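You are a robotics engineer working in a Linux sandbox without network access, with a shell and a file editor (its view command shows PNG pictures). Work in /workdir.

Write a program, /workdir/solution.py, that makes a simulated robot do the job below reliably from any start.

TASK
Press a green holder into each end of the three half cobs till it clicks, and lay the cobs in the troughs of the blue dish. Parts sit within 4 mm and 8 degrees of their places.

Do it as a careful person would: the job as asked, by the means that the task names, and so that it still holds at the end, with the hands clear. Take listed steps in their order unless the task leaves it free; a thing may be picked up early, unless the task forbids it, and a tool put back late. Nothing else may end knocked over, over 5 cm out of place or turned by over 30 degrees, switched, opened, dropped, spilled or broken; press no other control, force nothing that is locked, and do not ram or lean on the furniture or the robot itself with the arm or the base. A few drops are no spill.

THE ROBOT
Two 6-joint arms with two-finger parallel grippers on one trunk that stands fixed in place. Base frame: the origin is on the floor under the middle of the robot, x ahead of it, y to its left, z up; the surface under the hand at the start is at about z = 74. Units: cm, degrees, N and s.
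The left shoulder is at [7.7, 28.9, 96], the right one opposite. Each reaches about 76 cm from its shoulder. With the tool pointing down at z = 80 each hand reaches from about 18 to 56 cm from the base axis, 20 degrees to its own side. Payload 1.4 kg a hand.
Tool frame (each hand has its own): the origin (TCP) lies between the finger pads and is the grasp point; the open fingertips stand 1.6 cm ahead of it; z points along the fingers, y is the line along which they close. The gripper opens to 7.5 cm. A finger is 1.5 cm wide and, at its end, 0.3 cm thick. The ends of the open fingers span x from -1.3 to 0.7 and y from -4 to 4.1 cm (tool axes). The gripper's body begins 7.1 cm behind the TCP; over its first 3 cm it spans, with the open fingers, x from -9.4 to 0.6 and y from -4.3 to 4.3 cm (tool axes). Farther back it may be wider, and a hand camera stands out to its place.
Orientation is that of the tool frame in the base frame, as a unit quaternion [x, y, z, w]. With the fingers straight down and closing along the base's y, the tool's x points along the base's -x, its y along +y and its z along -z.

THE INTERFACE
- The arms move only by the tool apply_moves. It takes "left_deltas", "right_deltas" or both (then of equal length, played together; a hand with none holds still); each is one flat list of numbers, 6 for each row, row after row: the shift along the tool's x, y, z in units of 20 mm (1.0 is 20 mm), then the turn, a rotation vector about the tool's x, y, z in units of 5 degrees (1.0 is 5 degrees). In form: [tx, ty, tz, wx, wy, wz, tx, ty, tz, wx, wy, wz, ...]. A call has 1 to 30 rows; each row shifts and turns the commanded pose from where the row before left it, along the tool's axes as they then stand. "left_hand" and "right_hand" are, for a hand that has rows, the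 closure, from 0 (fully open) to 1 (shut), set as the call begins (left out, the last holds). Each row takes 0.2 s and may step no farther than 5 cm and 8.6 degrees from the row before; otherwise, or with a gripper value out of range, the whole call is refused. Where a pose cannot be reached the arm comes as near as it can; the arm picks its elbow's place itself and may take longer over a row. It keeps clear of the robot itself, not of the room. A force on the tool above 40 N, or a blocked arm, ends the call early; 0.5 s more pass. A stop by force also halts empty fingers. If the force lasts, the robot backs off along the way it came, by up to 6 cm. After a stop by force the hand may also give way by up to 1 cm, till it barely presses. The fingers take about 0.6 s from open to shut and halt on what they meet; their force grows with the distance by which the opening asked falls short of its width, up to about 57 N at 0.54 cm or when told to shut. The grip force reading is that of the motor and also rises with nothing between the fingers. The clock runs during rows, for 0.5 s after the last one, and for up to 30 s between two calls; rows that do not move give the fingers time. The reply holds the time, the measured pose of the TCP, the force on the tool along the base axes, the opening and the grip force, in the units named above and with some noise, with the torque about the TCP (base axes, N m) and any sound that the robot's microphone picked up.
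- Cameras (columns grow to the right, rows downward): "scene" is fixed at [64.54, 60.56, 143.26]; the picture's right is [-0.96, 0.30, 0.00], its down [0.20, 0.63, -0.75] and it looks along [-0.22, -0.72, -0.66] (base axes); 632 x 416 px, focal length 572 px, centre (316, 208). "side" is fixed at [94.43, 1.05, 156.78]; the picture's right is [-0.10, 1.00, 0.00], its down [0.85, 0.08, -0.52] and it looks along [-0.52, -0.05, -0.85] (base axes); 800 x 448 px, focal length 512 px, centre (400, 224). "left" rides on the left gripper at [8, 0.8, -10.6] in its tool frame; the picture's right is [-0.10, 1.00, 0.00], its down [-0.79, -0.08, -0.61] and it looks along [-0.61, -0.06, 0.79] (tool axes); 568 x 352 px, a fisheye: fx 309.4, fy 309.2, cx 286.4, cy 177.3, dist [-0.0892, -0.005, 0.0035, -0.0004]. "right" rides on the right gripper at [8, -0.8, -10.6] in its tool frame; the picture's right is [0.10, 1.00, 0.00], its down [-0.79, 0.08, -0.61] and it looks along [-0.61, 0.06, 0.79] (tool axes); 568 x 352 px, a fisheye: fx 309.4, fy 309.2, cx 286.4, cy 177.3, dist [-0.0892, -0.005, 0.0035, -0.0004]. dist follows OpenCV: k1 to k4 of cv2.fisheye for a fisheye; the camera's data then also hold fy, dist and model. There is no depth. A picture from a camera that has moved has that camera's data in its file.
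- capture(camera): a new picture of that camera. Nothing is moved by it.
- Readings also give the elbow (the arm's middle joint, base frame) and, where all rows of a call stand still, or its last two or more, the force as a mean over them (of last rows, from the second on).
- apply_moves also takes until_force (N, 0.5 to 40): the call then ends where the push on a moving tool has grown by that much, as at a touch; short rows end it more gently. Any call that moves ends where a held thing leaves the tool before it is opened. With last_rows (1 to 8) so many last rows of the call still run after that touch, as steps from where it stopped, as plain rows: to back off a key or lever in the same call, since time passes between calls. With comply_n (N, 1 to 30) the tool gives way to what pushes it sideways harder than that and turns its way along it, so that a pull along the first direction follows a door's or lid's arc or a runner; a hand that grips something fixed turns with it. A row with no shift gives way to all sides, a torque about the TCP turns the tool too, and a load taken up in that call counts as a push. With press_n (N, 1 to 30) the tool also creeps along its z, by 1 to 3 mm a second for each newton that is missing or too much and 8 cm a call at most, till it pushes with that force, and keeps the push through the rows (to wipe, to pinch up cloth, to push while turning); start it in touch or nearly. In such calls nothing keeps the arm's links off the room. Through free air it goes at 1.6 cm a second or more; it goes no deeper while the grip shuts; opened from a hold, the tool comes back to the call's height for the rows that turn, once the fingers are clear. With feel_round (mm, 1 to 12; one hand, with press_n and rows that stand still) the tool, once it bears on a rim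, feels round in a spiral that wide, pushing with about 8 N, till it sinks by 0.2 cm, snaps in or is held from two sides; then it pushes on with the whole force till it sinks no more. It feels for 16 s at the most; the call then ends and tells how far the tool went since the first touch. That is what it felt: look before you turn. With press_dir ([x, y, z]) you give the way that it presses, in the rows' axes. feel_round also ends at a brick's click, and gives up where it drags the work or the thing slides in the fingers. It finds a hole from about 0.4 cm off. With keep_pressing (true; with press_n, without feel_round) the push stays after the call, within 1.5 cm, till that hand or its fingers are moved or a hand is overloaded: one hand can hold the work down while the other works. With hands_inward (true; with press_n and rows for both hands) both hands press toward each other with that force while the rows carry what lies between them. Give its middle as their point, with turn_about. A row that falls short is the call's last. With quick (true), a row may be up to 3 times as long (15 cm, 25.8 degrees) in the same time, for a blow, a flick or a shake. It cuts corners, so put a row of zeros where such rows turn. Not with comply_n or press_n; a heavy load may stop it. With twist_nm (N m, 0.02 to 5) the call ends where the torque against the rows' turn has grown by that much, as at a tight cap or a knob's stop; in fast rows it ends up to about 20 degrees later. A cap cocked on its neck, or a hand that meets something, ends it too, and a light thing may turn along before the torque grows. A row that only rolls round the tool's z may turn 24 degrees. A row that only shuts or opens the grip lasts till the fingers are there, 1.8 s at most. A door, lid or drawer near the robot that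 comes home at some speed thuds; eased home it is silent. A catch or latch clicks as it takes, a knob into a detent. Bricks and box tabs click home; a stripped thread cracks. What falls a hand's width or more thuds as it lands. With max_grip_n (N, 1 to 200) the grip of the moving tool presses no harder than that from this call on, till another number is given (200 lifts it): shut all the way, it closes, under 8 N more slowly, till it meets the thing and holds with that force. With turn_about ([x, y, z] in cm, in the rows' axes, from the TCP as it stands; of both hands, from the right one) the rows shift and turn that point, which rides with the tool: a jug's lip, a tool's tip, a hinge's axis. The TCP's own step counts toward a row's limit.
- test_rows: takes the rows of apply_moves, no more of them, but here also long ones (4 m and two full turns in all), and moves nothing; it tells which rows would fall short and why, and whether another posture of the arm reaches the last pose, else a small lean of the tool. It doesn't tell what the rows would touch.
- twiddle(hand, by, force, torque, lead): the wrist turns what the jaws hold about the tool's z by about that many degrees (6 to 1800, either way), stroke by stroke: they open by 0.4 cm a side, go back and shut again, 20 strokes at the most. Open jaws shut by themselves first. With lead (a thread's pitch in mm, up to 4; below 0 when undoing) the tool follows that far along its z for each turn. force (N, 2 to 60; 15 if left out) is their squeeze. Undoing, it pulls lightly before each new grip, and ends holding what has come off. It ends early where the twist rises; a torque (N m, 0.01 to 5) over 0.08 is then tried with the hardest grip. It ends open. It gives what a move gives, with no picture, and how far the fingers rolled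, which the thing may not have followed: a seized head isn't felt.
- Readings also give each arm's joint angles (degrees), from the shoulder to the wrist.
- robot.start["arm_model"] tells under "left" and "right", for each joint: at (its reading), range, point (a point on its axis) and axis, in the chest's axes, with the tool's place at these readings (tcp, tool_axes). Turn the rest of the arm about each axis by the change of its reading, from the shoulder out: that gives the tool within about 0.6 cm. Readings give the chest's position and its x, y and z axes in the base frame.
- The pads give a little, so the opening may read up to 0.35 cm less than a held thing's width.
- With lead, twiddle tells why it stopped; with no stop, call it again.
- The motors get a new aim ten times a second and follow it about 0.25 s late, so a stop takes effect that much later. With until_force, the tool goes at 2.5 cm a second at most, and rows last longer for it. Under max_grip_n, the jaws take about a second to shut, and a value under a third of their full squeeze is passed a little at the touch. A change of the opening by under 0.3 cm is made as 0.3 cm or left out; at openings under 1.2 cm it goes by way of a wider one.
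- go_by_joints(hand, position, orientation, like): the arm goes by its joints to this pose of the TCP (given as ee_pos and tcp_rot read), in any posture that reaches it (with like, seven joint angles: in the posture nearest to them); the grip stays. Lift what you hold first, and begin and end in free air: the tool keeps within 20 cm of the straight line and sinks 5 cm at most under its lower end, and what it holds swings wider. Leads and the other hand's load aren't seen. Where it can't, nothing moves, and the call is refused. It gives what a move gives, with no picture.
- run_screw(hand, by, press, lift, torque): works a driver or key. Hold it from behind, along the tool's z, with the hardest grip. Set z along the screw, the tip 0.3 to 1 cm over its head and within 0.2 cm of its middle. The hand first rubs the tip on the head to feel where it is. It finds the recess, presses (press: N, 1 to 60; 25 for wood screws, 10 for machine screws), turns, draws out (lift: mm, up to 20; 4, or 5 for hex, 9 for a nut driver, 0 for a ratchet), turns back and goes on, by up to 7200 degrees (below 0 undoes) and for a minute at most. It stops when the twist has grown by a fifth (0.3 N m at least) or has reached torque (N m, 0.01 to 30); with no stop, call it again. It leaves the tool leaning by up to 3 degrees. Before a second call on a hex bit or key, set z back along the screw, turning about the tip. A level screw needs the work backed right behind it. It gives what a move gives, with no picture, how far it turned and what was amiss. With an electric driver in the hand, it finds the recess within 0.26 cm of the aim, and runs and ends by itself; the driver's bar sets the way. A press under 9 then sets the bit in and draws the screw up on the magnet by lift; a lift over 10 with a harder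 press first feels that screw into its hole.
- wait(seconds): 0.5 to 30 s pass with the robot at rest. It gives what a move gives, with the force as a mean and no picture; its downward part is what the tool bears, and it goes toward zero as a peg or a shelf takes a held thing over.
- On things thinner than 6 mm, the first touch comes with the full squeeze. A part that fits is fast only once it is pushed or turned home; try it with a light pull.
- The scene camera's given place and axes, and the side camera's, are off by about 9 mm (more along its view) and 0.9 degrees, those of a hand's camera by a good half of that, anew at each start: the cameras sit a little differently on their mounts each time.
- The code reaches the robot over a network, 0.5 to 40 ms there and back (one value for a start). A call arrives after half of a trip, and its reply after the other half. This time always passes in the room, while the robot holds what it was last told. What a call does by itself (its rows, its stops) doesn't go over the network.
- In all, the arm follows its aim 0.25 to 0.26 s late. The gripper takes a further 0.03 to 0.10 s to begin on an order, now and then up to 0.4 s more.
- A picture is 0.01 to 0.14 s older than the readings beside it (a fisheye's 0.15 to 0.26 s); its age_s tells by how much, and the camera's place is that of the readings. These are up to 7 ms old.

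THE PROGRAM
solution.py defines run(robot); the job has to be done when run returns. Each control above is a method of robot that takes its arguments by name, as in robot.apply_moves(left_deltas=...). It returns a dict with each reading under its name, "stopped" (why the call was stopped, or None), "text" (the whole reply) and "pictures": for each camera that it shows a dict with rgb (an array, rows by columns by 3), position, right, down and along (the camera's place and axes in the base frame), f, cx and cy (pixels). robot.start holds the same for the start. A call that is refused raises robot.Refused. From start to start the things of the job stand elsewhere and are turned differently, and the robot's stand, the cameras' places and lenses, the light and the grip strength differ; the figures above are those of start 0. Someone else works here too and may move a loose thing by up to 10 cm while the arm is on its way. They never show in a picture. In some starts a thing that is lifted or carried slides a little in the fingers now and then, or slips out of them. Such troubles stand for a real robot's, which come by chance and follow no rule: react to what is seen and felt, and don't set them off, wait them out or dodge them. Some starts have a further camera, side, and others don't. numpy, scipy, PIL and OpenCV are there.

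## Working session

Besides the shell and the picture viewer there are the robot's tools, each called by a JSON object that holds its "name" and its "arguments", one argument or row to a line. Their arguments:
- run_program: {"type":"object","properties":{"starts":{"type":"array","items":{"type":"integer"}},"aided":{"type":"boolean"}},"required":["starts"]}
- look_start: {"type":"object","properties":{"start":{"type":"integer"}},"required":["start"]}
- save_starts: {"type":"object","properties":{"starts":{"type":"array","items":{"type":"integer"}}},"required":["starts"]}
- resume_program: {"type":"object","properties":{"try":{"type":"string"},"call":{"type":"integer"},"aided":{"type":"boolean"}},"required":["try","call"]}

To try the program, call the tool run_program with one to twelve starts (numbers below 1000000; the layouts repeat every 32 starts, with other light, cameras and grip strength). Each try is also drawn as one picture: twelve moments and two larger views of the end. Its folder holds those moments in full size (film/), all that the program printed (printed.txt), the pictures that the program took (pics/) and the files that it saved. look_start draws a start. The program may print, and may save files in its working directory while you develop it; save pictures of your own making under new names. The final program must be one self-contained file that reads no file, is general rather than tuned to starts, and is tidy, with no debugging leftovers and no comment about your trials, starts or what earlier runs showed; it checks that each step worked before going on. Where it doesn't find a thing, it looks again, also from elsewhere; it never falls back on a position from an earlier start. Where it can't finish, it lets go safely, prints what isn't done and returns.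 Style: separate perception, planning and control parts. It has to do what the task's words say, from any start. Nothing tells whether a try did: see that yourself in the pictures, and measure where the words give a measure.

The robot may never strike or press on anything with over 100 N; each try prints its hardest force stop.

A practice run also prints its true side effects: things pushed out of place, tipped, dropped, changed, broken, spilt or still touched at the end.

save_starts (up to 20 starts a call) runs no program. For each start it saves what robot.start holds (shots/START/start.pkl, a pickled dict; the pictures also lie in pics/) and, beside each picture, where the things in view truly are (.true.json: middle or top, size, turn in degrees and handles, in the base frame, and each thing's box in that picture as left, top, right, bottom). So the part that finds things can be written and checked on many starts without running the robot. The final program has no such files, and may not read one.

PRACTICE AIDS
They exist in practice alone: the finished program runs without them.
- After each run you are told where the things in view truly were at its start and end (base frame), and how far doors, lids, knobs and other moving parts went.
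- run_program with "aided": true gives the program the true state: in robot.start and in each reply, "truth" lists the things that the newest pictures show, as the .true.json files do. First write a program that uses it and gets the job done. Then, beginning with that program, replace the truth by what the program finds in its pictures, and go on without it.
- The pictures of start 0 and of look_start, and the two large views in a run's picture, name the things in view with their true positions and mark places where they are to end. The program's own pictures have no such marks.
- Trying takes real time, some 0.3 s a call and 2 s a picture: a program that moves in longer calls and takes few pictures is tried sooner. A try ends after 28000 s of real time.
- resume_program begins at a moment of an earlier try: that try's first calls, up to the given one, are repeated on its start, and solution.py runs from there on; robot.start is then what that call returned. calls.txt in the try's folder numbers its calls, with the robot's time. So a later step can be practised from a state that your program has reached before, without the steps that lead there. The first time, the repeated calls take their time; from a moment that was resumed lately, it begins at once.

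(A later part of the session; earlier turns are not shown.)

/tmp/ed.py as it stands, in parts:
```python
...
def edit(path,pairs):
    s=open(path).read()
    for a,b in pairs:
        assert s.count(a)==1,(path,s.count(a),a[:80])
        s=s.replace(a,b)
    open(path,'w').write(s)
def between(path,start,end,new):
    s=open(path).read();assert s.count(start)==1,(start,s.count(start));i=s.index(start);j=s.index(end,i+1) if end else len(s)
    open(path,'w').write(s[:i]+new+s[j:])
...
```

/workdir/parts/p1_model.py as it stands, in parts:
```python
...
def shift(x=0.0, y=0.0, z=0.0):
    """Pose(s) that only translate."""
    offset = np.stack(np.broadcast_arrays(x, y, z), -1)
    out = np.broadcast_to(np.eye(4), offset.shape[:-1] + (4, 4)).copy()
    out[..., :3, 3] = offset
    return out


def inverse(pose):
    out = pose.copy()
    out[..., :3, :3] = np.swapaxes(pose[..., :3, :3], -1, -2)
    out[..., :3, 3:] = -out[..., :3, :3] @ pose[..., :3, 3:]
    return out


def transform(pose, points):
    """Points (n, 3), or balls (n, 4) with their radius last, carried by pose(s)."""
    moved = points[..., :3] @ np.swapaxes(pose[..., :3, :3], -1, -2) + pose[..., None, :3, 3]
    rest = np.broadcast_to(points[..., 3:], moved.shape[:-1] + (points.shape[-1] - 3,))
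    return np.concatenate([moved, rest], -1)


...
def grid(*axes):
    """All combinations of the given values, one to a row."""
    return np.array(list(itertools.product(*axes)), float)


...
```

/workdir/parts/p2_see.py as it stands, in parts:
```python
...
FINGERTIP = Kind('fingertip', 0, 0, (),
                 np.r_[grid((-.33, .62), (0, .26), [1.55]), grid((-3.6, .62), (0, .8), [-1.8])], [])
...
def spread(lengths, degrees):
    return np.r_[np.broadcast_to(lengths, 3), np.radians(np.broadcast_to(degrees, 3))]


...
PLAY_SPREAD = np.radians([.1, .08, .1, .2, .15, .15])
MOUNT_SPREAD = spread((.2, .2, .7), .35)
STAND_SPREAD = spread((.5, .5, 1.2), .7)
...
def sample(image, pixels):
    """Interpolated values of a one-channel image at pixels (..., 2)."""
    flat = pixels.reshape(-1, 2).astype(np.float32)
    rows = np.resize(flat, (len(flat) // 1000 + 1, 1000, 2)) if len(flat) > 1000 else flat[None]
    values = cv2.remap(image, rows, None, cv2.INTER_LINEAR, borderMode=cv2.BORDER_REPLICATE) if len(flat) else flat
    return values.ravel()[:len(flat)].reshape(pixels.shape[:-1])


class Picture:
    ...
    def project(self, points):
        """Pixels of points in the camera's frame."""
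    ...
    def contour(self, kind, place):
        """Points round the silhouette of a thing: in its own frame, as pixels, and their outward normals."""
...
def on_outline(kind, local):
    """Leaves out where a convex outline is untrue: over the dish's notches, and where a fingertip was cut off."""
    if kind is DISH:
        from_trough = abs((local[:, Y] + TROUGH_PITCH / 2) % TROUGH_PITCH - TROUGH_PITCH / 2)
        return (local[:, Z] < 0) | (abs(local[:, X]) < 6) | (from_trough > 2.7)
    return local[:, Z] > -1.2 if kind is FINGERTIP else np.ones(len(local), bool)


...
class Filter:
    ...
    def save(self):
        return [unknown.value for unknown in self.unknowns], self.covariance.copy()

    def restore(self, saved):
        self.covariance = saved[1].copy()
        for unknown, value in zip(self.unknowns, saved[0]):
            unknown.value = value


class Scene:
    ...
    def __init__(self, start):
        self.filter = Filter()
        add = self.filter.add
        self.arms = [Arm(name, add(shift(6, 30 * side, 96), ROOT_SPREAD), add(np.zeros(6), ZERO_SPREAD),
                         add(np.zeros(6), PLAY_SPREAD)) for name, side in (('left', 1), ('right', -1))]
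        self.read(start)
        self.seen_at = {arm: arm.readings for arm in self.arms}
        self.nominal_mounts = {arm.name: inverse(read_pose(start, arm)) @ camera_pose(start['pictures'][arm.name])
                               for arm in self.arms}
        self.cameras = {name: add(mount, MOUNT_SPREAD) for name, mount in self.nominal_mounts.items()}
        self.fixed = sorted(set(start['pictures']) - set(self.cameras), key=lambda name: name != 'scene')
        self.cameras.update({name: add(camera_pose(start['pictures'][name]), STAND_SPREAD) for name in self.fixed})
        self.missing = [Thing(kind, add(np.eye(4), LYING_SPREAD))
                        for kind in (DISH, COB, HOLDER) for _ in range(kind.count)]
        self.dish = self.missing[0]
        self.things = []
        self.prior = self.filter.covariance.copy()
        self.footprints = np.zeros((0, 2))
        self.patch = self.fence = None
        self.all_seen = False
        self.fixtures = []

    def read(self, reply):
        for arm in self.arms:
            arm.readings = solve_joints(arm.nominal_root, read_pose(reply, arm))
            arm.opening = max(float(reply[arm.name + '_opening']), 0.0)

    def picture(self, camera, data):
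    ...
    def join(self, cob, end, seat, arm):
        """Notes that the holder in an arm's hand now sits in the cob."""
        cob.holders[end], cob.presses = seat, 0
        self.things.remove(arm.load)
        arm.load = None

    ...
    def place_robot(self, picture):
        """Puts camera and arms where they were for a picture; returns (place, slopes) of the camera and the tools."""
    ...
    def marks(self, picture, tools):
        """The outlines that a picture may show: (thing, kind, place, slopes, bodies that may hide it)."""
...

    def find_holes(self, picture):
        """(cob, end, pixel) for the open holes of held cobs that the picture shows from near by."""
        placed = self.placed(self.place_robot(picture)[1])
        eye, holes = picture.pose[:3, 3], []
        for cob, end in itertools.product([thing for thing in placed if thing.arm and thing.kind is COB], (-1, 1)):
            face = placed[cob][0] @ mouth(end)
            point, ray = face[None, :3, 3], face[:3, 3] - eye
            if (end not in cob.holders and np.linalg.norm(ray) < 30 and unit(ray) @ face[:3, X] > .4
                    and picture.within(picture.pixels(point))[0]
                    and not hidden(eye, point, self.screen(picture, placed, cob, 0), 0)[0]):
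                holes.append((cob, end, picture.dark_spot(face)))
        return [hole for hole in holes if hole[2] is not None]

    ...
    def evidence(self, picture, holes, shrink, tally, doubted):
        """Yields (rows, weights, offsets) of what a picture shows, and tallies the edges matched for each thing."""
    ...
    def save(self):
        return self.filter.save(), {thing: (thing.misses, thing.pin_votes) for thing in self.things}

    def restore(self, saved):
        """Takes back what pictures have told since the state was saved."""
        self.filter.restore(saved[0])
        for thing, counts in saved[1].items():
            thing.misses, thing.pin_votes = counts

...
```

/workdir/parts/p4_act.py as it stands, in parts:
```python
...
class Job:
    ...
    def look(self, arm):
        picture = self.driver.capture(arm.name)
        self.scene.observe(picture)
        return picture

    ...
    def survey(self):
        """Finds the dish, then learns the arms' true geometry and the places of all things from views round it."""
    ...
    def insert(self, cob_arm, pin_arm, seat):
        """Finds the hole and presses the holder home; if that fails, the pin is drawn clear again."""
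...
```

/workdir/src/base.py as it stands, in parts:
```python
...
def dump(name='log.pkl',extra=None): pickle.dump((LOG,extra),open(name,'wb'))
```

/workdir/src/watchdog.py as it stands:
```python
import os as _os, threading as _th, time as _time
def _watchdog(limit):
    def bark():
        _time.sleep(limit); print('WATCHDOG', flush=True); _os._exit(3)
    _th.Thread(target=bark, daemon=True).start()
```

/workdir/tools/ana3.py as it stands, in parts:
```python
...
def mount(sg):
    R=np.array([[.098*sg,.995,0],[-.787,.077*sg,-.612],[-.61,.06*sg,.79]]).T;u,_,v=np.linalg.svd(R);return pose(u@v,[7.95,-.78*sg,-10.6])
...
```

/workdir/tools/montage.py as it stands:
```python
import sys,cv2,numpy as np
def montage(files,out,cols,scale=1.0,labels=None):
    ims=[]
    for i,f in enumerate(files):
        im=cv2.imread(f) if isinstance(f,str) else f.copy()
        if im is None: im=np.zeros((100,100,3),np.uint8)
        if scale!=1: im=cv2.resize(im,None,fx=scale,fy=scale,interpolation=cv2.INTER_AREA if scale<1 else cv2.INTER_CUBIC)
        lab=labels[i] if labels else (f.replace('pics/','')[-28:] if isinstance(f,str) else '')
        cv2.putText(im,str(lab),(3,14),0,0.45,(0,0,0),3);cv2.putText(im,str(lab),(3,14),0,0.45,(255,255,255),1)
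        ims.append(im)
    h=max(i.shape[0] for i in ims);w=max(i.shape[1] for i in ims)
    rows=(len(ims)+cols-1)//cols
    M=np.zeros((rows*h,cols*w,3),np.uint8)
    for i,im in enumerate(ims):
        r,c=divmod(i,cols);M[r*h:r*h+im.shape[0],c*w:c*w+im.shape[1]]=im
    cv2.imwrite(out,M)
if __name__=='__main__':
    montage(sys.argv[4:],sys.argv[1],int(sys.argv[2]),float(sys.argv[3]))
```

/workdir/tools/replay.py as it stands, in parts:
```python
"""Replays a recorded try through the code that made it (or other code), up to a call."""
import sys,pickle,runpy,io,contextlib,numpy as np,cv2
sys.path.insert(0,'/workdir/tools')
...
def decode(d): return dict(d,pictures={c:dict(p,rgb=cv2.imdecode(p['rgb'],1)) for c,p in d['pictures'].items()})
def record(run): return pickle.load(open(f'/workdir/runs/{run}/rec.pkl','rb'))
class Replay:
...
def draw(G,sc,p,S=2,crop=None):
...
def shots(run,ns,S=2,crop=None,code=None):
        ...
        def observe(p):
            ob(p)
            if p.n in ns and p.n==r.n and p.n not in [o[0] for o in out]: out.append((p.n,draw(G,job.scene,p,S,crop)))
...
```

```bash
cd /workdir && cat tools/build.sh && cat > tools/calib.py <<'E'
"""Runs the survey's perception on recorded surveys, if asked with added errors of the readings and the mounts."""
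import sys,glob,io,contextlib,pickle,os,time; sys.path.insert(0,'/workdir/tools')
from replay import *
def load():
    G={};exec(compile(''.join(open(f'/workdir/parts/{p}.py').read()+'\n' for p in('p1_model','p2_see','p3_plan','p4_act')),'parts','exec'),G);return G
def survey_log(name):
    log=pickle.load(open(f'/workdir/surveys/{name}.pkl','rb'))
    end=[int(l.split()[0]) for l in open(f'/workdir/runs/{name}/log.txt') if l[0].isdigit()][1]
    return [(n,k,decode(r)) for n,k,r in log[:end]]
class Fake:
    class Refused(Exception): pass
def run_survey(G,log,zero=None,mount=None):
    """Job.survey, with the moves taken from the record."""
    r=Fake();r.start=log[0][2];job=G['Job'](r);sc=job.scene;it=iter(log[1:]);job.shots=[]
    for k,a in enumerate(sc.arms):
        if zero is not None: a.zero.value=zero[k].copy()
        if mount is not None: sc.cameras[a.name].value=sc.cameras[a.name].value@G['from_step'](mount[k])
    rest=list(log[1:])
    def capture(c):
        for i,(n,k,d) in enumerate(rest):
            if n=='capture' and k['camera']==c: break
        else: return sc.picture(c,r.start['pictures'][c])
        for n,k,e in rest[:i]:
            if n!='capture': sc.read(e)
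        del rest[:i+1];p=sc.picture(c,d['pictures'][c]);p.rgb=d['pictures'][c]['rgb'];p.truth=d.get('truth');job.shots.append(p);return p
    job.driver.capture=capture;job.driver.follow=lambda *a,**k:None;job.to_rest=lambda a:None
    job.look_at=lambda a,t:[job.look(a)] if any(n=='capture' and k['camera']==a.name for n,k,d in rest) else []
    job.survey();return job
def stats(G,job):
    sc=job.scene;o=[]
    for a in sc.arms:
        m=G['to_step'](G['inverse'](sc.nominal_mounts[a.name])@sc.cameras[a.name].value)*[1,1,1,57,57,57];M=[];F=[]
        for p in job.shots:
            if p.camera==a.name:
                s=sc.save();tally={};sc.observe(p);list(sc.evidence(p,[],0,tally,set()));sc.restore(s)
                F.append(tally[None][0]/tally[None][1]);v=sum(x for k,x in tally.items() if k);M.append(v[0]/v[1] if np.ndim(v) else np.nan)
        o.append(np.r_[m,np.degrees(a.zero.value),G['to_step'](G['inverse'](a.nominal_root)@a.root.value)*[1,1,1,57,57,57],np.mean(F),np.nanmean(M),np.nanmin(M),len(sc.missing)])
    return np.array(o)
NAMES=sorted(os.path.basename(f)[:-4] for f in glob.glob('/workdir/surveys/*.pkl'))
def one(name):
    G=load();t=time.process_time()
    try: job=run_survey(G,survey_log(name))
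    except G['Trouble'] as e: return name,str(e),0
    return name,stats(G,job),time.process_time()-t
if __name__=='__main__':
    from multiprocessing import Pool
    R=[]
    with Pool(2) as P:
        for name,o,t in P.imap(one,[n for n in NAMES if not sys.argv[1:] or any(a in n for a in sys.argv[1:])]):
            R.append((name,o))
            if isinstance(o,str): print(name,o);continue
            for k in(0,1): print(name[4:].ljust(9),'LR'[k],o[k,:3],o[k,6:12].round(1),o[k,-4:],'%.0fs'%t,flush=True)
    pickle.dump(R,open('/tmp/cal.pkl','wb'))
    A=np.concatenate([o for _,o in R if not isinstance(o,str)]);print('mean',A.mean(0),'\nstd ',A.std(0),'\nmax ',abs(A).max(0))
E
export OMP_NUM_THREADS=1 OPENBLAS_NUM_THREADS=1; sed -i 's/^import sys,pickle,runpy,io,contextlib,numpy as np,cv2/import sys,pickle,runpy,io,contextlib,numpy as np,cv2\ncv2.setNumThreads(1)/' tools/replay.py; timeout 560 python3 tools/calib.py > /tmp/cal0.txt 2>&1; awk '{print}' /tmp/cal0.txt | cut -c1-200 | tail -95
```

```text
#!/bin/bash
# build.sh [dev|final] [out]
cd /workdir; out=${2:-solution.py}
python3 - "$1" "$out" <<'P'
import sys
s='\n\n'.join(open(f'/workdir/parts/{p}.py').read() for p in('p1_model','p2_see','p3_plan','p4_act'))
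if sys.argv[1]=='dev': s+='\n\n'+open('/workdir/src/watchdog.py').read()+open('/workdir/src/dev.py').read()
open(sys.argv[2],'w').write(s)
P
start1    L [-0.23  0.33  0.41] [-0.3 -1.1  0.9 -2.4 -0.2 -0.2] [0.49 0.96 0.9  0.  ] 11s
start1    R [ 0.38 -0.42  0.89] [-0.8 -0.3  1.1  1.2 -2.3  2.3] [0.6  0.96 0.89 0.  ] 11s
start15   L [ 0.43 -0.3  -0.44] [-0.1  0.3  2.9 -9.1 -0.  -1.8] [0.58 0.93 0.77 1.  ] 14s
start15   R [ 0.22  0.5  -0.07] [ 0.3  0.5  1.   0.8  0.6 -2.3] [0.57 0.98 0.94 1.  ] 14s
start19   L [0.55 0.24 0.29] [ 0.1 -1.2  1.1  1.1  0.6 -2.1] [0.63 0.95 0.9  0.  ] 10s
start19   R [-0.47 -0.11  0.44] [-0.6  1.1  0.7  1.6 -2.2  0.4] [0.63 0.94 0.85 0.  ] 10s
start20   L [ 0.17 -0.3  -0.08] [ 0.8 -0.8  0.6 -3.7  3.6  8. ] [0.54 0.96 0.94 0.  ] 10s
start20   R [-0.04  0.35  0.14] [ 0.8 -0.1  0.6 -0.1  2.2 -0.9] [0.48 0.95 0.91 0.  ] 10s
start26   L [0.02 0.04 0.5 ] [ 0.1 -1.1  1.2  1.4  1.3 -3.9] [0.57 0.92 0.81 0.  ] 8s
start26   R [0.44 0.04 0.09] [-0.4  0.2  1.2  1.1 -1.1  0.2] [0.62 0.95 0.9  0.  ] 8s
start28   L [ 0.51 -0.45 -0.24] [-0.6 -0.8  1.9 -0.3 -0.9  5.4] [0.55 0.95 0.84 0.  ] 8s
start28   R [0.09 0.48 0.7 ] [-0.3  0.2  0.3  2.  -1.7  2.6] [0.64 0.95 0.89 0.  ] 8s
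start0    L [ 0.1   0.41 -0.06] [ 0.6 -0.2  1.2 -0.4  1.4 -0.7] [0.57 0.93 0.85 0.  ] 7s
start0    R [ 0.51 -0.12  0.4 ] [-0.5  0.4 -0.1  3.1 -1.9  0.8] [0.59 0.96 0.94 0.  ] 7s
start14   L [ 0.06  0.28 -1.27] [ 0.2 -0.7  1.  -3.9 -0.8 -0.7] [0.58 0.95 0.85 0.  ] 7s
start14   R [-0.35 -0.05 -0.63] [-0.7  1.3  1.7 -3.9 -4.3  1.8] [0.69 0.95 0.94 0.  ] 7s
numpy/_core/fromnumeric.py:3860: RuntimeWarning: Mean of empty slice.
  return _methods._mean(a, axis=axis, dtype=dtype,
numpy/_core/_methods.py:144: RuntimeWarning: invalid value encountered in scalar divide
  ret = ret.dtype.type(ret / rcount)
/workdir/tools/calib.py:37: RuntimeWarning: Mean of empty slice
  o.append(np.r_[m,np.degrees(a.zero.value),G['to_step'](G['inverse'](a.nominal_root)@a.root.value)*[1,1,1,57,57,57],np.mean(F),np.nanmean(M),np.nanmin(M),len(sc.missing)])
start18   L [-0.26 -0.42  0.14] [ 0.   0.1  1.2  1.6 -1.   1.3] [0.43 0.86 0.78 0.  ] 10s
start18   R [-0.07  0.   -0.04] [-0.4  0.2  0.2  2.4 -1.5  0.7] [0.66 0.96 0.91 0.  ] 10s
multiprocessing.pool.RemoteTraceback: 
"""
Traceback (most recent call last):
  File "/workdir/tools/calib.py", line 44, in one
    return name,stats(G,job),time.process_time()-t
                ~~~~~^^^^^^^
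  File "/workdir/tools/calib.py", line 37, in stats
    o.append(np.r_[m,np.degrees(a.zero.value),G['to_step'](G['inverse'](a.nominal_root)@a.root.value)*[1,1,1,57,57,57],np.mean(F),np.nanmean(M),np.nanmin(M),len(sc.missing)])
                                                                                                                                                ~~~~~~~~~^^^
ValueError: zero-size array to reduction operation minimum which has no identity
"""

The above exception was the direct cause of the following exception:

Traceback (most recent call last):
  File "/workdir/tools/calib.py", line 49, in <module>
    for name,o,t in P.imap(one,[n for n in NAMES if not sys.argv[1:] or any(a in n for a in sys.argv[1:])]):
                    ~~~~~~^^^^^^^^^^^^^^^^^^^^^^^^^^^^^^^^^^^^^^^^^^^^^^^^^^^^^^^^^^^^^^^^^^^^^^^^^^^^^^^^^
ValueError: zero-size array to reduction operation minimum which has no identity
```

```bash
cd /workdir && cp -r parts src/parts_v5 && rm -f surveys/020_start2.pkl surveys/021* && cat > /tmp/e1.py <<'E'
import sys; sys.path.insert(0,'/workdir/tools'); from ed import *
edit(P2,[("MOUNT_SPREAD = spread((.2, .2, .7), .35)","MOUNT_SPREAD = spread((.3, .3, .7), .4)"),
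("""    def find_holes(self, picture):""","""    def seat_camera(self, pictures):
        \"\"\"A first guess of where a hand's camera sits: the shift at which the open fingertips stand out best.\"\"\"
        shifts, contrast = grid(*[np.arange(-most, most, step) for most, step in ((1.3, .1), (1.3, .1), (3, .2))]), 0
        for picture in pictures:
            for _, kind, place, _, _ in self.marks(picture, self.place_robot(picture)[1]):
                if kind is FINGERTIP:
                    local, _, normals, _ = picture.contour(kind, place)
                    used = on_outline(kind, local)
                    pixels = picture.project(transform(inverse(picture.pose) @ place, local[used]) - shifts[:, None])
                    inside, outside = (sample(picture.light, pixels + 2 * k * normals[used]) for k in (-1, 1))
                    contrast = contrast + np.log(outside / inside).clip(-.6, .6).sum(1)
        mount = self.cameras[pictures[0].camera]
        mount.value = mount.value @ shift(*shifts[np.argmax(contrast)]) if np.any(contrast) else mount.value

    def find_holes(self, picture):""")])
E
python3 /tmp/e1.py; cat > /tmp/b1.py <<'E'
import sys; sys.path.insert(0,'/workdir/tools')
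from calib import *
G=load()
for name in NAMES:
    log=survey_log(name);o=[]
    for cam in('left','right'):
        for mode in (0,1):
            sc=G['Scene'](log[0][2]);pics=[sc.picture(cam,log[0][2]['pictures'][cam])]
            if mode:
                for n,k,d in log[1:]:
                    if n!='capture': sc.read(d)
                    elif k['camera']==cam: pics.append(sc.picture(cam,d['pictures'][cam]))
            t=time.process_time();sc.seat_camera(pics);o.append((G['inverse'](sc.nominal_mounts[cam])@sc.cameras[cam].value)[:3,3])
    print(name[4:].ljust(9),*o,'%.2f'%(time.process_time()-t),'<<<' if max(abs(o[0]-o[1]).max(),abs(o[2]-o[3]).max())>.25 else '')
E
export OMP_NUM_THREADS=1 OPENBLAS_NUM_THREADS=1; timeout 500 python3 /tmp/b1.py
```

```text
start1    [-0.2  0.2  0.4] [-0.2  0.2  0.4] [ 0.5 -0.5  0.8] [ 0.5 -0.6  1. ] 0.69 
start15   [ 0.5 -0.3 -0.4] [ 0.5 -0.3 -0.4] [0.2 0.4 0. ] [0.2 0.4 0. ] 0.73 
start19   [0.6 0.3 0.4] [0.6 0.2 0.4] [-0.5 -0.2  0.6] [-0.5 -0.2  0.6] 0.73 
start20   [ 0.  -0.3  0. ] [ 0.  -0.3  0. ] [-0.2  0.4  0.2] [-0.2  0.4  0.2] 0.71 
start26   [ 0.  -0.1  0.6] [-0.1 -0.1  0.6] [ 0.4 -0.1  0.2] [ 0.4 -0.1  0.2] 0.70 
start28   [ 0.6 -0.5 -0.2] [ 0.6 -0.5 -0.2] [0.2 0.4 0.8] [0.2 0.4 0.8] 1.05 
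start0    [0.1 0.4 0. ] [0.1 0.4 0. ] [0.6 0.  0.4] [0.6 0.  0.4] 0.69 
start14   [ 0.1  0.1 -1.2] [ 0.1  0.1 -1.2] [-0.3 -0.3 -0.6] [-0.3 -0.2 -0.6] 0.55 
start18   [-0.3 -0.3  0.2] [-0.3 -0.3  0.2] [ 0.1 -0.1  0. ] [0. 0. 0.] 0.60 
start3    [0.1 0.  0.6] [0.1 0.  0.6] [ 0.4 -0.4 -0.4] [ 0.4 -0.4 -0.4] 0.92 
start31   [-0.4 -0.1  0.6] [-0.4 -0.1  0.6] [0.  0.3 1. ] [0.  0.2 1. ] 0.57 
start47   [-0.8  0.4  0.8] [-0.8  0.4  0.8] [-0.1 -0.2 -0.2] [-0.1 -0.2 -0.4] 0.74 
start5    [-0.1 -0.1  0.4] [-0.1 -0.1  0.4] [-0.4 -0.9  1.2] [-0.4 -0.8  1. ] 0.73 
start8    [ 0.1 -0.2  1.4] [ 0.1 -0.2  1.4] [-0.3  0.3  1. ] [-0.3  0.3  1. ] 0.96 
start10   [ 0.7  0.2 -0.4] [ 0.7  0.2 -0.4] [ 0.  -0.4  0. ] [ 0.  -0.4  0. ] 0.80 
start11   [0.  0.  0.2] [0.  0.1 0.2] [0.1 0.2 0.8] [0.1 0.2 1. ] 0.72 
start14   [ 0.1  0.1 -1.2] [ 0.1  0.1 -1.2] [-0.3 -0.3 -0.6] [-0.3 -0.2 -0.6] 0.54 
start2    [ 0.1  0.2 -1. ] [ 0.1  0.2 -1. ] [0.3 0.1 0.2] [0.3 0.1 0.2] 0.73 
start31   [-0.4 -0.1  0.6] [-0.4 -0.1  0.6] [0.  0.3 1. ] [0.  0.2 1. ] 0.52 
start5    [-0.1 -0.1  0.4] [-0.1 -0.1  0.4] [-0.4 -0.9  1.2] [-0.4 -0.8  1. ] 0.71 
start6    [ 0.1  0.  -0.2] [ 0.1  0.  -0.2] [0.  0.  0.8] [0.  0.  0.8] 0.73 
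start9    [ 0.5 -0.4  0.4] [ 0.5 -0.4  0.4] [0.1 0.4 0.6] [0.1 0.4 0.6] 1.01 
start12   [-0.2  0.2  0.2] [-0.2  0.2  0.2] [-0.3 -0.5  0.2] [-0.3 -0.5  0.2] 0.89 
start16   [0.  0.6 0. ] [0.  0.6 0. ] [ 0.3 -0.4  0. ] [ 0.3 -0.4  0. ] 0.69 
start17   [ 0.3 -0.5  0.2] [ 0.3 -0.5  0.2] [-0.2  0.1  0. ] [-0.2  0.1  0. ] 0.69 
start22   [-0.5 -0.3 -0.2] [-0.5 -0.3 -0.2] [ 0.4 -0.3  0.8] [ 0.4 -0.3  0.8] 0.53 
start23   [-0.5 -0.1 -0.6] [-0.5 -0.1 -0.6] [-0.3 -0.2 -1. ] [-0.3 -0.2 -1. ] 1.33 
start24   [0.3 0.  0.4] [0.3 0.  0.4] [-0.1  0.1  0. ] [-0.1  0.1  0. ] 0.78 
start25   [ 0.  -0.3  0.6] [ 0.1 -0.3  0.6] [-0.3 -0.2  0.6] [-0.3 -0.2  0.6] 0.73 
start5    [-0.1 -0.1  0.4] [-0.1 -0.1  0.4] [-0.4 -0.9  1.2] [-0.4 -0.8  1. ] 0.71 
start27   [ 0.   0.  -0.2] [ 0.   0.  -0.2] [-0.4 -0.2 -0.2] [-0.4 -0.2 -0.2] 0.88 
start29   [ 0.1  0.5 -0.8] [ 0.1  0.4 -0.8] [-0.1  0.2 -0.6] [-0.1  0.2 -0.6] 0.67 
start30   [ 0.  -0.3  0.4] [ 0.1 -0.2  0.4] [-0.1  0.2  0. ] [-0.1  0.2  0. ] 0.72 
start36   [0.5 0.3 0.2] [0.5 0.3 0.2] [-0.6 -0.5 -0.4] [-0.6 -0.5 -0.2] 0.74 
start39   [0.1 0.5 0.8] [0.1 0.6 0.6] [0.  0.6 0.2] [0.  0.5 0.4] 0.71 
start45   [-0.1  0.3  0.6] [-0.1  0.2  0.8] [ 0.3 -0.2  2. ] [ 0.3 -0.2  2. ] 0.63 
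start53   [ 0.1  0.2 -0.2] [ 0.1  0.2 -0.2] [ 0.   0.4 -0.6] [ 0.   0.4 -0.6] 0.78 
start79   [0.7 0.1 1. ] [0.8 0.3 0.8] [ 0.  -0.2 -0.4] [ 0.  -0.2 -0.4] 0.79 
start111  [0.  0.5 0.4] [0.  0.5 0.4] [0.3 0.  0. ] [0.3 0.  0. ] 0.74 
start36   [0.5 0.3 0.2] [0.5 0.3 0.2] [-0.6 -0.5 -0.4] [-0.6 -0.5 -0.2] 0.76 
start55   [-0.1  0.8  0.2] [-0.1  0.8  0.2] [ 0.4 -0.2 -1.6] [ 0.4 -0.2 -1.6] 0.79 
start79   [0.7 0.1 1. ] [0.8 0.3 0.8] [ 0.  -0.2 -0.4] [ 0.  -0.2 -0.4] 0.78 
```

```bash
cd /workdir && cat > /tmp/e2.py <<'E'
import sys; sys.path.insert(0,'/workdir/tools'); from ed import *
between(P2,"    def seat_camera(self, pictures):","    def find_holes(self, picture):",'''    def seat_camera(self, picture):
        """A first guess of where a hand's camera sits: the shift at which the open fingertips stand out best."""
        shifts = grid(*[np.arange(-most, most, step) for most, step in ((1.4, .1), (1.4, .1), (3, .2))])
        contrast = -.01 * np.linalg.norm(shifts, axis=1)
        for _, kind, place, _, _ in self.marks(picture, self.place_robot(picture)[1]):
            local, _, normals, _ = picture.contour(kind, place)
            used = on_outline(kind, local)
            pixels = picture.project(transform(inverse(picture.pose) @ place, local[used]) - shifts[:, None])
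            inside, outside = (sample(picture.light, pixels + 2 * k * normals[used]) for k in (-1, 1))
            contrast += np.log(outside / inside).clip(-.6, .6).sum(1)
        mount = self.cameras[picture.camera]
        mount.value = mount.value @ shift(*shifts[contrast.argmax()])

''')
edit(P2,[("""        self.fixtures = []

    def read(self, reply):""","""        self.fixtures = []
        for name in self.nominal_mounts:
            self.seat_camera(self.picture(name, start['pictures'][name]))

    def read(self, reply):""")])
E
python3 /tmp/e2.py; grep -n "def find_holes" parts/p2_see.py; export OMP_NUM_THREADS=1 OPENBLAS_NUM_THREADS=1; timeout 560 python3 tools/calib.py > /tmp/cal0.txt 2>&1; grep -v "Warn\|^  " /tmp/cal0.txt | cut -c1-200 | tail -95
```

```text
416:    def find_holes(self, picture):
start1    L [-0.27  0.32  0.4 ] [-0.4 -1.1  0.8 -2.3 -0.1 -0. ] [0.48 0.96 0.9  0.  ] 8s
start1    R [ 0.37 -0.42  0.89] [-0.8 -0.4  1.2  1.2 -2.3  2.4] [0.6  0.96 0.89 0.  ] 8s
start15   L [ 0.43 -0.3  -0.44] [ 0.1  0.4  2.8 -9.  -0.  -1.8] [0.58 0.94 0.78 1.  ] 10s
start15   R [ 0.19  0.5  -0.09] [ 0.4  0.5  0.9  0.9  0.7 -2.1] [0.56 0.98 0.94 1.  ] 10s
start19   L [0.56 0.24 0.29] [ 0.1 -1.1  1.   1.1  0.6 -2.1] [0.62 0.95 0.9  0.  ] 8s
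start19   R [-0.47 -0.11  0.44] [-0.6  1.1  0.8  1.6 -2.2  0.4] [0.63 0.94 0.85 0.  ] 8s
start20   L [ 0.17 -0.3  -0.08] [ 0.9 -1.1  0.7 -3.6  3.7  8. ] [0.54 0.96 0.94 0.  ] 8s
start20   R [-0.03  0.36  0.14] [ 0.9 -0.   0.6 -0.1  2.2 -0.9] [0.48 0.95 0.91 0.  ] 8s
start26   L [0.02 0.05 0.5 ] [ 0.1 -1.   1.2  1.4  1.3 -3.9] [0.57 0.92 0.81 0.  ] 8s
start26   R [0.44 0.03 0.08] [-0.4  0.3  1.2  1.1 -1.1  0.2] [0.62 0.95 0.9  0.  ] 8s
start28   L [ 0.52 -0.46 -0.23] [-0.5 -0.9  1.9 -0.4 -0.9  5.3] [0.56 0.95 0.84 0.  ] 7s
start28   R [0.09 0.48 0.7 ] [-0.3  0.2  0.3  2.  -1.7  2.6] [0.64 0.95 0.89 0.  ] 7s
start0    L [ 0.1   0.42 -0.06] [ 0.6 -0.2  1.3 -0.5  1.4 -0.7] [0.57 0.93 0.85 0.  ] 7s
start0    R [ 0.52 -0.12  0.39] [-0.5  0.4 -0.1  3.1 -2.   0.8] [0.59 0.96 0.94 0.  ] 7s
start14   L [ 0.06  0.28 -1.27] [ 0.2 -0.7  1.  -3.9 -0.8 -0.7] [0.58 0.95 0.85 0.  ] 7s
start14   R [-0.35 -0.04 -0.63] [-0.8  1.4  1.7 -3.9 -4.3  1.8] [0.69 0.95 0.94 0.  ] 7s
start18   L [-0.26 -0.42  0.14] [ 0.1  0.1  1.1  1.7 -1.   1.3] [0.43 0.86 0.78 0.  ] 11s
start18   R [-0.07  0.   -0.04] [-0.4  0.2  0.2  2.4 -1.5  0.8] [0.66 0.96 0.92 0.  ] 11s
start3    L [0.23 0.08 0.52] [-0.2 -1.3  0.4  1.4  0.3  0.8] [0.61 0.92 0.8  0.  ] 10s
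start3    R [ 0.42 -0.24 -0.43] [ 0.2 -1.1  1.4 -0.3  0.8  0. ] [0.7  0.96 0.9  0.  ] 10s
start31   L [-0.61 -0.2   1.54] [ 0.2  1.5 -1.9  0.5  0.5 -1.7] [0.36 0.9  0.76 0.  ] 9s
start31   R [-0.13  0.36  0.89] [ 0.4  0.2 -0.3  0.3  0.6 -1.6] [0.68 0.98 0.94 0.  ] 9s
start47   L [-0.73  0.32  0.8 ] [ 0.2  0.6  1.9 -7.8  0.3 -1.5] [0.62 0.95 0.89 1.  ] 11s
start47   R [-0.09 -0.22 -0.36] [ 0.  -0.2  0.6  1.7  0.9 -2.9] [0.62 0.96 0.93 1.  ] 11s
start5    L [-0.1   0.05  0.37] [-0.8 -0.3  1.4 -6.  -3.4 -5.5] [0.65 0.95 0.88 0.  ] 8s
start5    R [-0.25 -0.69  0.99] [-0.6  0.4  0.2  1.  -0.5 -0.6] [0.61 0.96 0.94 0.  ] 8s
start8    L [ 0.17 -0.12  1.42] [ 0.3  0.2  0.3 -0.5  3.  -3.2] [0.59 0.94 0.9  0.  ] 9s
start8    R [-0.22  0.42  1.02] [ 0.  -0.6  0.1  2.9  1.4 -0.8] [0.6  0.93 0.85 0.  ] 9s
start10   L [ 0.58  0.35 -0.5 ] [-0.6 -0.4  0.4  1.6 -3.5  2.4] [0.52 0.96 0.9  0.  ] 9s
start10   R [ 0.03 -0.36 -0.08] [-0.4  0.1 -0.   1.3 -3.  -0.2] [0.69 0.93 0.88 0.  ] 9s
start11   L [-0.08  0.07  0.07] [-0.3 -0.5  1.1 -1.2 -0.2 -2.3] [0.6  0.94 0.91 0.  ] 8s
start11   R [0.18 0.25 0.88] [-0.6 -1.1  0.5 -2.1 -2.   1.1] [0.57 0.93 0.86 0.  ] 8s
start14   L [ 0.04  0.27 -1.27] [ 0.2 -0.7  0.9 -3.8 -0.7 -0.5] [0.57 0.95 0.84 0.  ] 8s
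start14   R [-0.34 -0.12 -0.62] [-0.8 -0.4  1.2 -2.8 -4.9  1.7] [0.61 0.83 0.66 0.  ] 8s
start2    L [ 0.1   0.27 -1.08] [ 0.6 -0.2  0.2  0.5  1.8 -0.8] [0.58 0.95 0.92 0.  ] 8s
start2    R [0.33 0.05 0.23] [ 0.5  0.4 -0.2  2.6  1.8 -1.7] [0.57 0.95 0.9  0.  ] 8s
start31   L [-0.2   0.11 -0.36] [ 0.2 -0.1 -0.5 -1.6  2.1 -2.1] [0.3  0.92 0.83 0.  ] 8s
start31   R [-0.12  0.34  0.9 ] [ 0.1  0.4  0.3  0.1  0.6 -2. ] [0.67 0.98 0.96 0.  ] 8s
start5    L [-0.06  0.04  0.37] [-0.7 -0.3  2.4 -7.5 -3.5 -5.6] [0.58 0.95 0.85 0.  ] 9s
start5    R [-0.24 -0.7   0.99] [-0.6  0.5 -0.3  1.4 -0.5 -0.6] [0.61 0.96 0.93 0.  ] 9s
start6    L [-0.04  0.06 -0.27] [0.4 0.1 0.4 2.  1.9 2.1] [0.54 0.92 0.81 0.  ] 9s
start6    R [ 0.09 -0.09  0.73] [-0.3 -0.2  0.8 -0.9 -1.2  0. ] [0.47 0.96 0.93 0.  ] 9s
start9    L [ 0.49 -0.27  0.32] [-0.4 -0.5 -0.1  3.  -1.9 -3.2] [0.64 0.96 0.88 0.  ] 8s
start9    R [-0.12  0.39  0.58] [-0.6 -0.1  0.4  3.1 -2.7 -1. ] [0.58 0.95 0.93 0.  ] 8s
start12   L [-0.29  0.3   0.22] [-0.3 -1.4  0.9 -1.4  0.2  1.4] [0.6  0.95 0.9  0.  ] 8s
start12   R [-0.07 -0.5   0.18] [ 0.2 -0.2  0.4  1.   1.3  0.2] [0.68 0.94 0.88 0.  ] 8s
start16   L [0.08 0.46 0.03] [-0.  -0.7  0.6  0.8 -0.7  1.7] [0.43 0.94 0.89 0.  ] 8s
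start16   R [ 0.26 -0.24  0.03] [-0.4 -0.8  0.5 -0.2 -1.9  0.1] [0.56 0.91 0.86 0.  ] 8s
start17   L [ 0.28 -0.27  0.08] [ 1.2  0.7 -0.6  4.4  4.4 -3.3] [0.58 0.94 0.9  0.  ] 8s
start17   R [-0.16  0.2  -0.02] [ 0.6  0.7 -0.1 -1.5  0.3  3.7] [0.57 0.96 0.89 0.  ] 8s
start22   L [ 0.43 -0.17 -2.25] [-1.   1.2 -1.1 -0.9  0.3 -5.4] [0.25 0.9  0.77 0.  ] 9s
start22   R [ 0.56 -0.13  0.74] [ 0.   0.7  2.3 -2.8  0.6 -0.2] [0.67 0.93 0.88 0.  ] 9s
start23   L [-0.41 -0.12 -0.53] [-0.2  0.2  1.3 -1.8 -0.9  1.5] [0.65 0.9  0.45 0.  ] 8s
start23   R [-0.12 -0.09 -1.02] [ 0.9  0.3 -0.9  4.8  3.6 -0.9] [0.63 0.94 0.9  0.  ] 8s
start24   L [0.14 0.01 0.43] [-0.  -1.4  0.5  4.2  2.3  4.4] [0.6  0.96 0.92 0.  ] 8s
start24   R [-0.02  0.24 -0.05] [-0.4 -1.8  1.1  0.5 -0.5 -1.8] [0.7  0.97 0.95 0.  ] 8s
start25   L [ 0.03 -0.14  0.47] [-0.  -1.3  1.   1.6 -0.1  0. ] [0.53 0.97 0.92 1.  ] 10s
start25   R [-0.22 -0.05  0.5 ] [ 0.4  1.1 -2.   6.6  2.  -3.5] [0.66 0.95 0.9  1.  ] 10s
start5    L [-0.08  0.01  0.36] [-0.4 -0.8  2.2 -5.7 -3.3 -5.1] [0.64 0.93 0.88 0.  ] 7s
start5    R [-0.24 -0.69  1.  ] [-0.6  0.5 -0.3  1.4 -0.5 -0.7] [0.6  0.97 0.93 0.  ] 7s
start27   L [-0.15  0.04 -0.35] [ 0.3 -1.   0.6  2.   1.6  1.2] [0.56 0.93 0.9  0.  ] 9s
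start27   R [-0.14 -0.25 -0.18] [ 0.3 -0.5  1.   2.1  1.2 -1.4] [0.65 0.93 0.86 0.  ] 9s
start29   L [ 0.16  0.56 -0.78] [ 0.1  1.3 -1.2 -4.2  0.6 -2.1] [0.65 0.97 0.94 0.  ] 8s
start29   R [-0.13  0.19 -0.73] [-0.   0.1 -0.5 -1.4  0.4 -4.8] [0.58 0.94 0.81 0.  ] 8s
start30   L [ 0.04 -0.2   0.31] [-0.8 -0.8  1.4 -4.2 -2.3  1.5] [0.63 0.95 0.92 0.  ] 7s
start30   R [ 0.03  0.28 -0.11] [-0.  -0.6  0.5 -2.3 -1.1 -3.5] [0.7  0.98 0.92 0.  ] 7s
start36   L [0.36 0.28 0.09] [-0.1 -2.   1.   1.7 -1.  -1.6] [0.62 0.96 0.93 0.  ] 8s
start36   R [-0.55 -0.39 -0.38] [-0.3  0.7 -0.1  4.9 -1.1 -0.8] [0.62 0.95 0.92 0.  ] 8s
start39   L [0.09 0.64 0.68] [-0.3  0.1  1.   2.1 -0.4  2.9] [0.6  0.93 0.87 0.  ] 8s
start39   R [0.17 0.57 0.29] [-0.8  0.6 -0.2  0.1 -2.4 -0.8] [0.66 0.96 0.84 0.  ] 8s
start45   L [-0.08  0.36  0.68] [0.5 0.1 1.1 0.9 2.  3.4] [0.46 0.92 0.87 0.  ] 11s
start45   R [ 0.4  -0.11  1.92] [-0.  -0.5  1.3  0.   0.5  0.4] [0.84 0.93 0.91 0.  ] 11s
start53   L [-0.03  0.42 -0.17] [-0.4 -1.2  1.   1.  -1.3 -0.5] [0.54 0.98 0.94 0.  ] 7s
start53   R [ 0.13  0.37 -0.59] [-0.1 -0.1  0.8  1.7 -1.9  0.2] [0.66 0.95 0.91 0.  ] 7s
start79   L [0.7  0.31 0.75] [ 0.3  0.8  1.8 -8.2  0.7 -1.4] [0.48 0.93 0.88 3.  ] 8s
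start79   R [-0.   -0.03 -0.38] [ 0.   1.1  0.   1.4  0.8 -2.5] [0.58 0.95 0.92 3.  ] 8s
start111  L [-0.02  0.73  0.25] [ 0.4 -1.4  3.3 -8.7 -0.  -1.6] [0.63 0.97 0.9  0.  ] 7s
start111  R [ 0.23 -0.12 -0.11] [ 0.5  0.4  0.2  1.6  0.8 -2.6] [0.59 0.96 0.94 0.  ] 7s
start36   L [0.36 0.28 0.08] [-0.2 -2.   1.1  1.6 -1.  -1.6] [0.62 0.96 0.92 0.  ] 8s
start36   R [-0.58 -0.4  -0.38] [-0.3  0.9 -0.2  4.9 -1.1 -0.6] [0.56 0.95 0.89 0.  ] 8s
start55   L [-0.02  0.77  0.2 ] [-0.4 -0.4  0.7 -1.5 -1.1  1.4] [0.58 0.97 0.94 0.  ] 7s
start55   R [ 0.43 -0.13 -1.67] [ 0.8 -0.7 -0.1  4.8  3.4 -0.8] [0.61 0.97 0.93 0.  ] 7s
start79   L [0.68 0.32 0.75] [ 0.3  0.5  1.5 -8.1  0.5 -1.4] [0.5  0.93 0.87 3.  ] 7s
start79   R [-0.01 -0.04 -0.36] [ 0.2  0.8  0.3  1.4  0.8 -2.4] [0.58 0.95 0.91 3.  ] 7s
mean [ 0.04  0.05  0.1   0.21 -0.03  0.01 -0.06 -0.15  0.62 -0.17 -0.17 -0.54  0.03 -0.15 -0.12  0.08 -0.72 -0.02  0.59  0.94  0.88  0.21] 
std  [0.3  0.33 0.68 0.33 0.39 0.36 0.47 0.8  0.91 3.29 1.83 2.37 1.14 0.4  0.58 0.32 0.5  0.11 0.08 0.02 0.07 0.67] 
max  [0.73 0.77 2.25 0.82 1.4  1.19 1.15 2.05 3.29 9.05 4.88 7.98 2.92 1.15 1.89 1.27 2.15 0.28 0.84 0.98 0.96 3.  ]
```

```bash
cd /workdir && cat > /tmp/b2.py <<'E'
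import sys; sys.path.insert(0,'/workdir/tools')
from calib import *
G=load();name=sys.argv[1];cam=sys.argv[2]
ob=G['Scene'].observe
def observe(sc,p):
    ob(sc,p)
    if p.camera==cam:
        t={};list(sc.evidence(p,[],0,t,set()));print((G['to_step'](G['inverse'](sc.nominal_mounts[cam])@sc.cameras[cam].value)*[1,1,1,57,57,57]),t[None],len(t))
G['Scene'].observe=observe
job=run_survey(G,survey_log(name));G['Scene'].observe=ob;sc=job.scene;ims=[]
for p in job.shots:
    if p.camera==cam:
        s=sc.save();sc.observe(p);ims.append(draw(G,sc,p,1));sc.restore(s)
ims=(ims+[ims[0]*0]*6)[:6];cv2.imwrite('/tmp/a.png',np.vstack([np.hstack(ims[:3]),np.hstack(ims[3:])]))
E
export OMP_NUM_THREADS=1 OPENBLAS_NUM_THREADS=1; timeout 200 python3 /tmp/b2.py 023_start22 left | head -24
```

```text
[-0.07 -0.18 -2.39 -0.02  0.23 -0.62] [26 62] 2
[-0.02 -0.28 -2.3  -0.14  0.08 -0.27] [ 7 63] 2
[-0.08 -0.21 -2.29  0.16  0.27 -0.25] [ 7 63] 2
[ 0.06 -0.21 -2.28  0.12 -0.2  -0.23] [ 6 63] 2
[ 0.11 -0.2  -2.27  0.17 -0.34 -0.21] [10 63] 2
[ 0.19 -0.28 -2.26 -0.13 -0.63 -0.12] [28 63] 2
[ 0.21 -0.28 -2.25 -0.13 -0.68 -0.09] [31 63] 2
[ 0.19 -0.21 -2.24  0.1  -0.63 -0.09] [25 63] 4
[ 0.2  -0.24 -2.24 -0.01 -0.67 -0.06] [ 8 63] 4
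[ 0.18 -0.23 -2.24  0.06 -0.6  -0.11] [ 7 63] 4
[ 0.24 -0.22 -2.23  0.06 -0.83 -0.09] [ 6 63] 3
[ 0.32 -0.29 -2.21 -0.18 -1.07 -0.06] [10 63] 4
[ 0.28 -0.25 -2.21 -0.05 -0.96  0.01] [28 63] 4
[ 0.28 -0.29 -2.18 -0.17 -0.97  0.03] [31 63] 4
[ 0.29 -0.22 -2.18  0.03 -1.02  0.02] [24 63] 4
[ 0.3  -0.24 -2.18 -0.02 -1.06  0.05] [ 8 63] 4
[ 0.29 -0.23 -2.18  0.04 -1.   -0.01] [ 7 63] 4
[ 0.34 -0.22 -2.17  0.05 -1.17  0.01] [ 6 63] 3
[ 0.39 -0.29 -2.15 -0.2  -1.34  0.04] [10 63] 4
[ 0.35 -0.24 -2.14 -0.05 -1.22  0.12] [28 63] 5
[ 0.34 -0.28 -2.12 -0.17 -1.22  0.14] [31 63] 4
[ 0.29 -0.23 -2.18  0.02 -1.02  0.02] [24 63] 4
[ 0.31 -0.24 -2.17 -0.04 -1.08  0.04] [ 8 63] 5
[ 0.3  -0.24 -2.17  0.01 -1.04 -0.03] [ 7 63] 5
```

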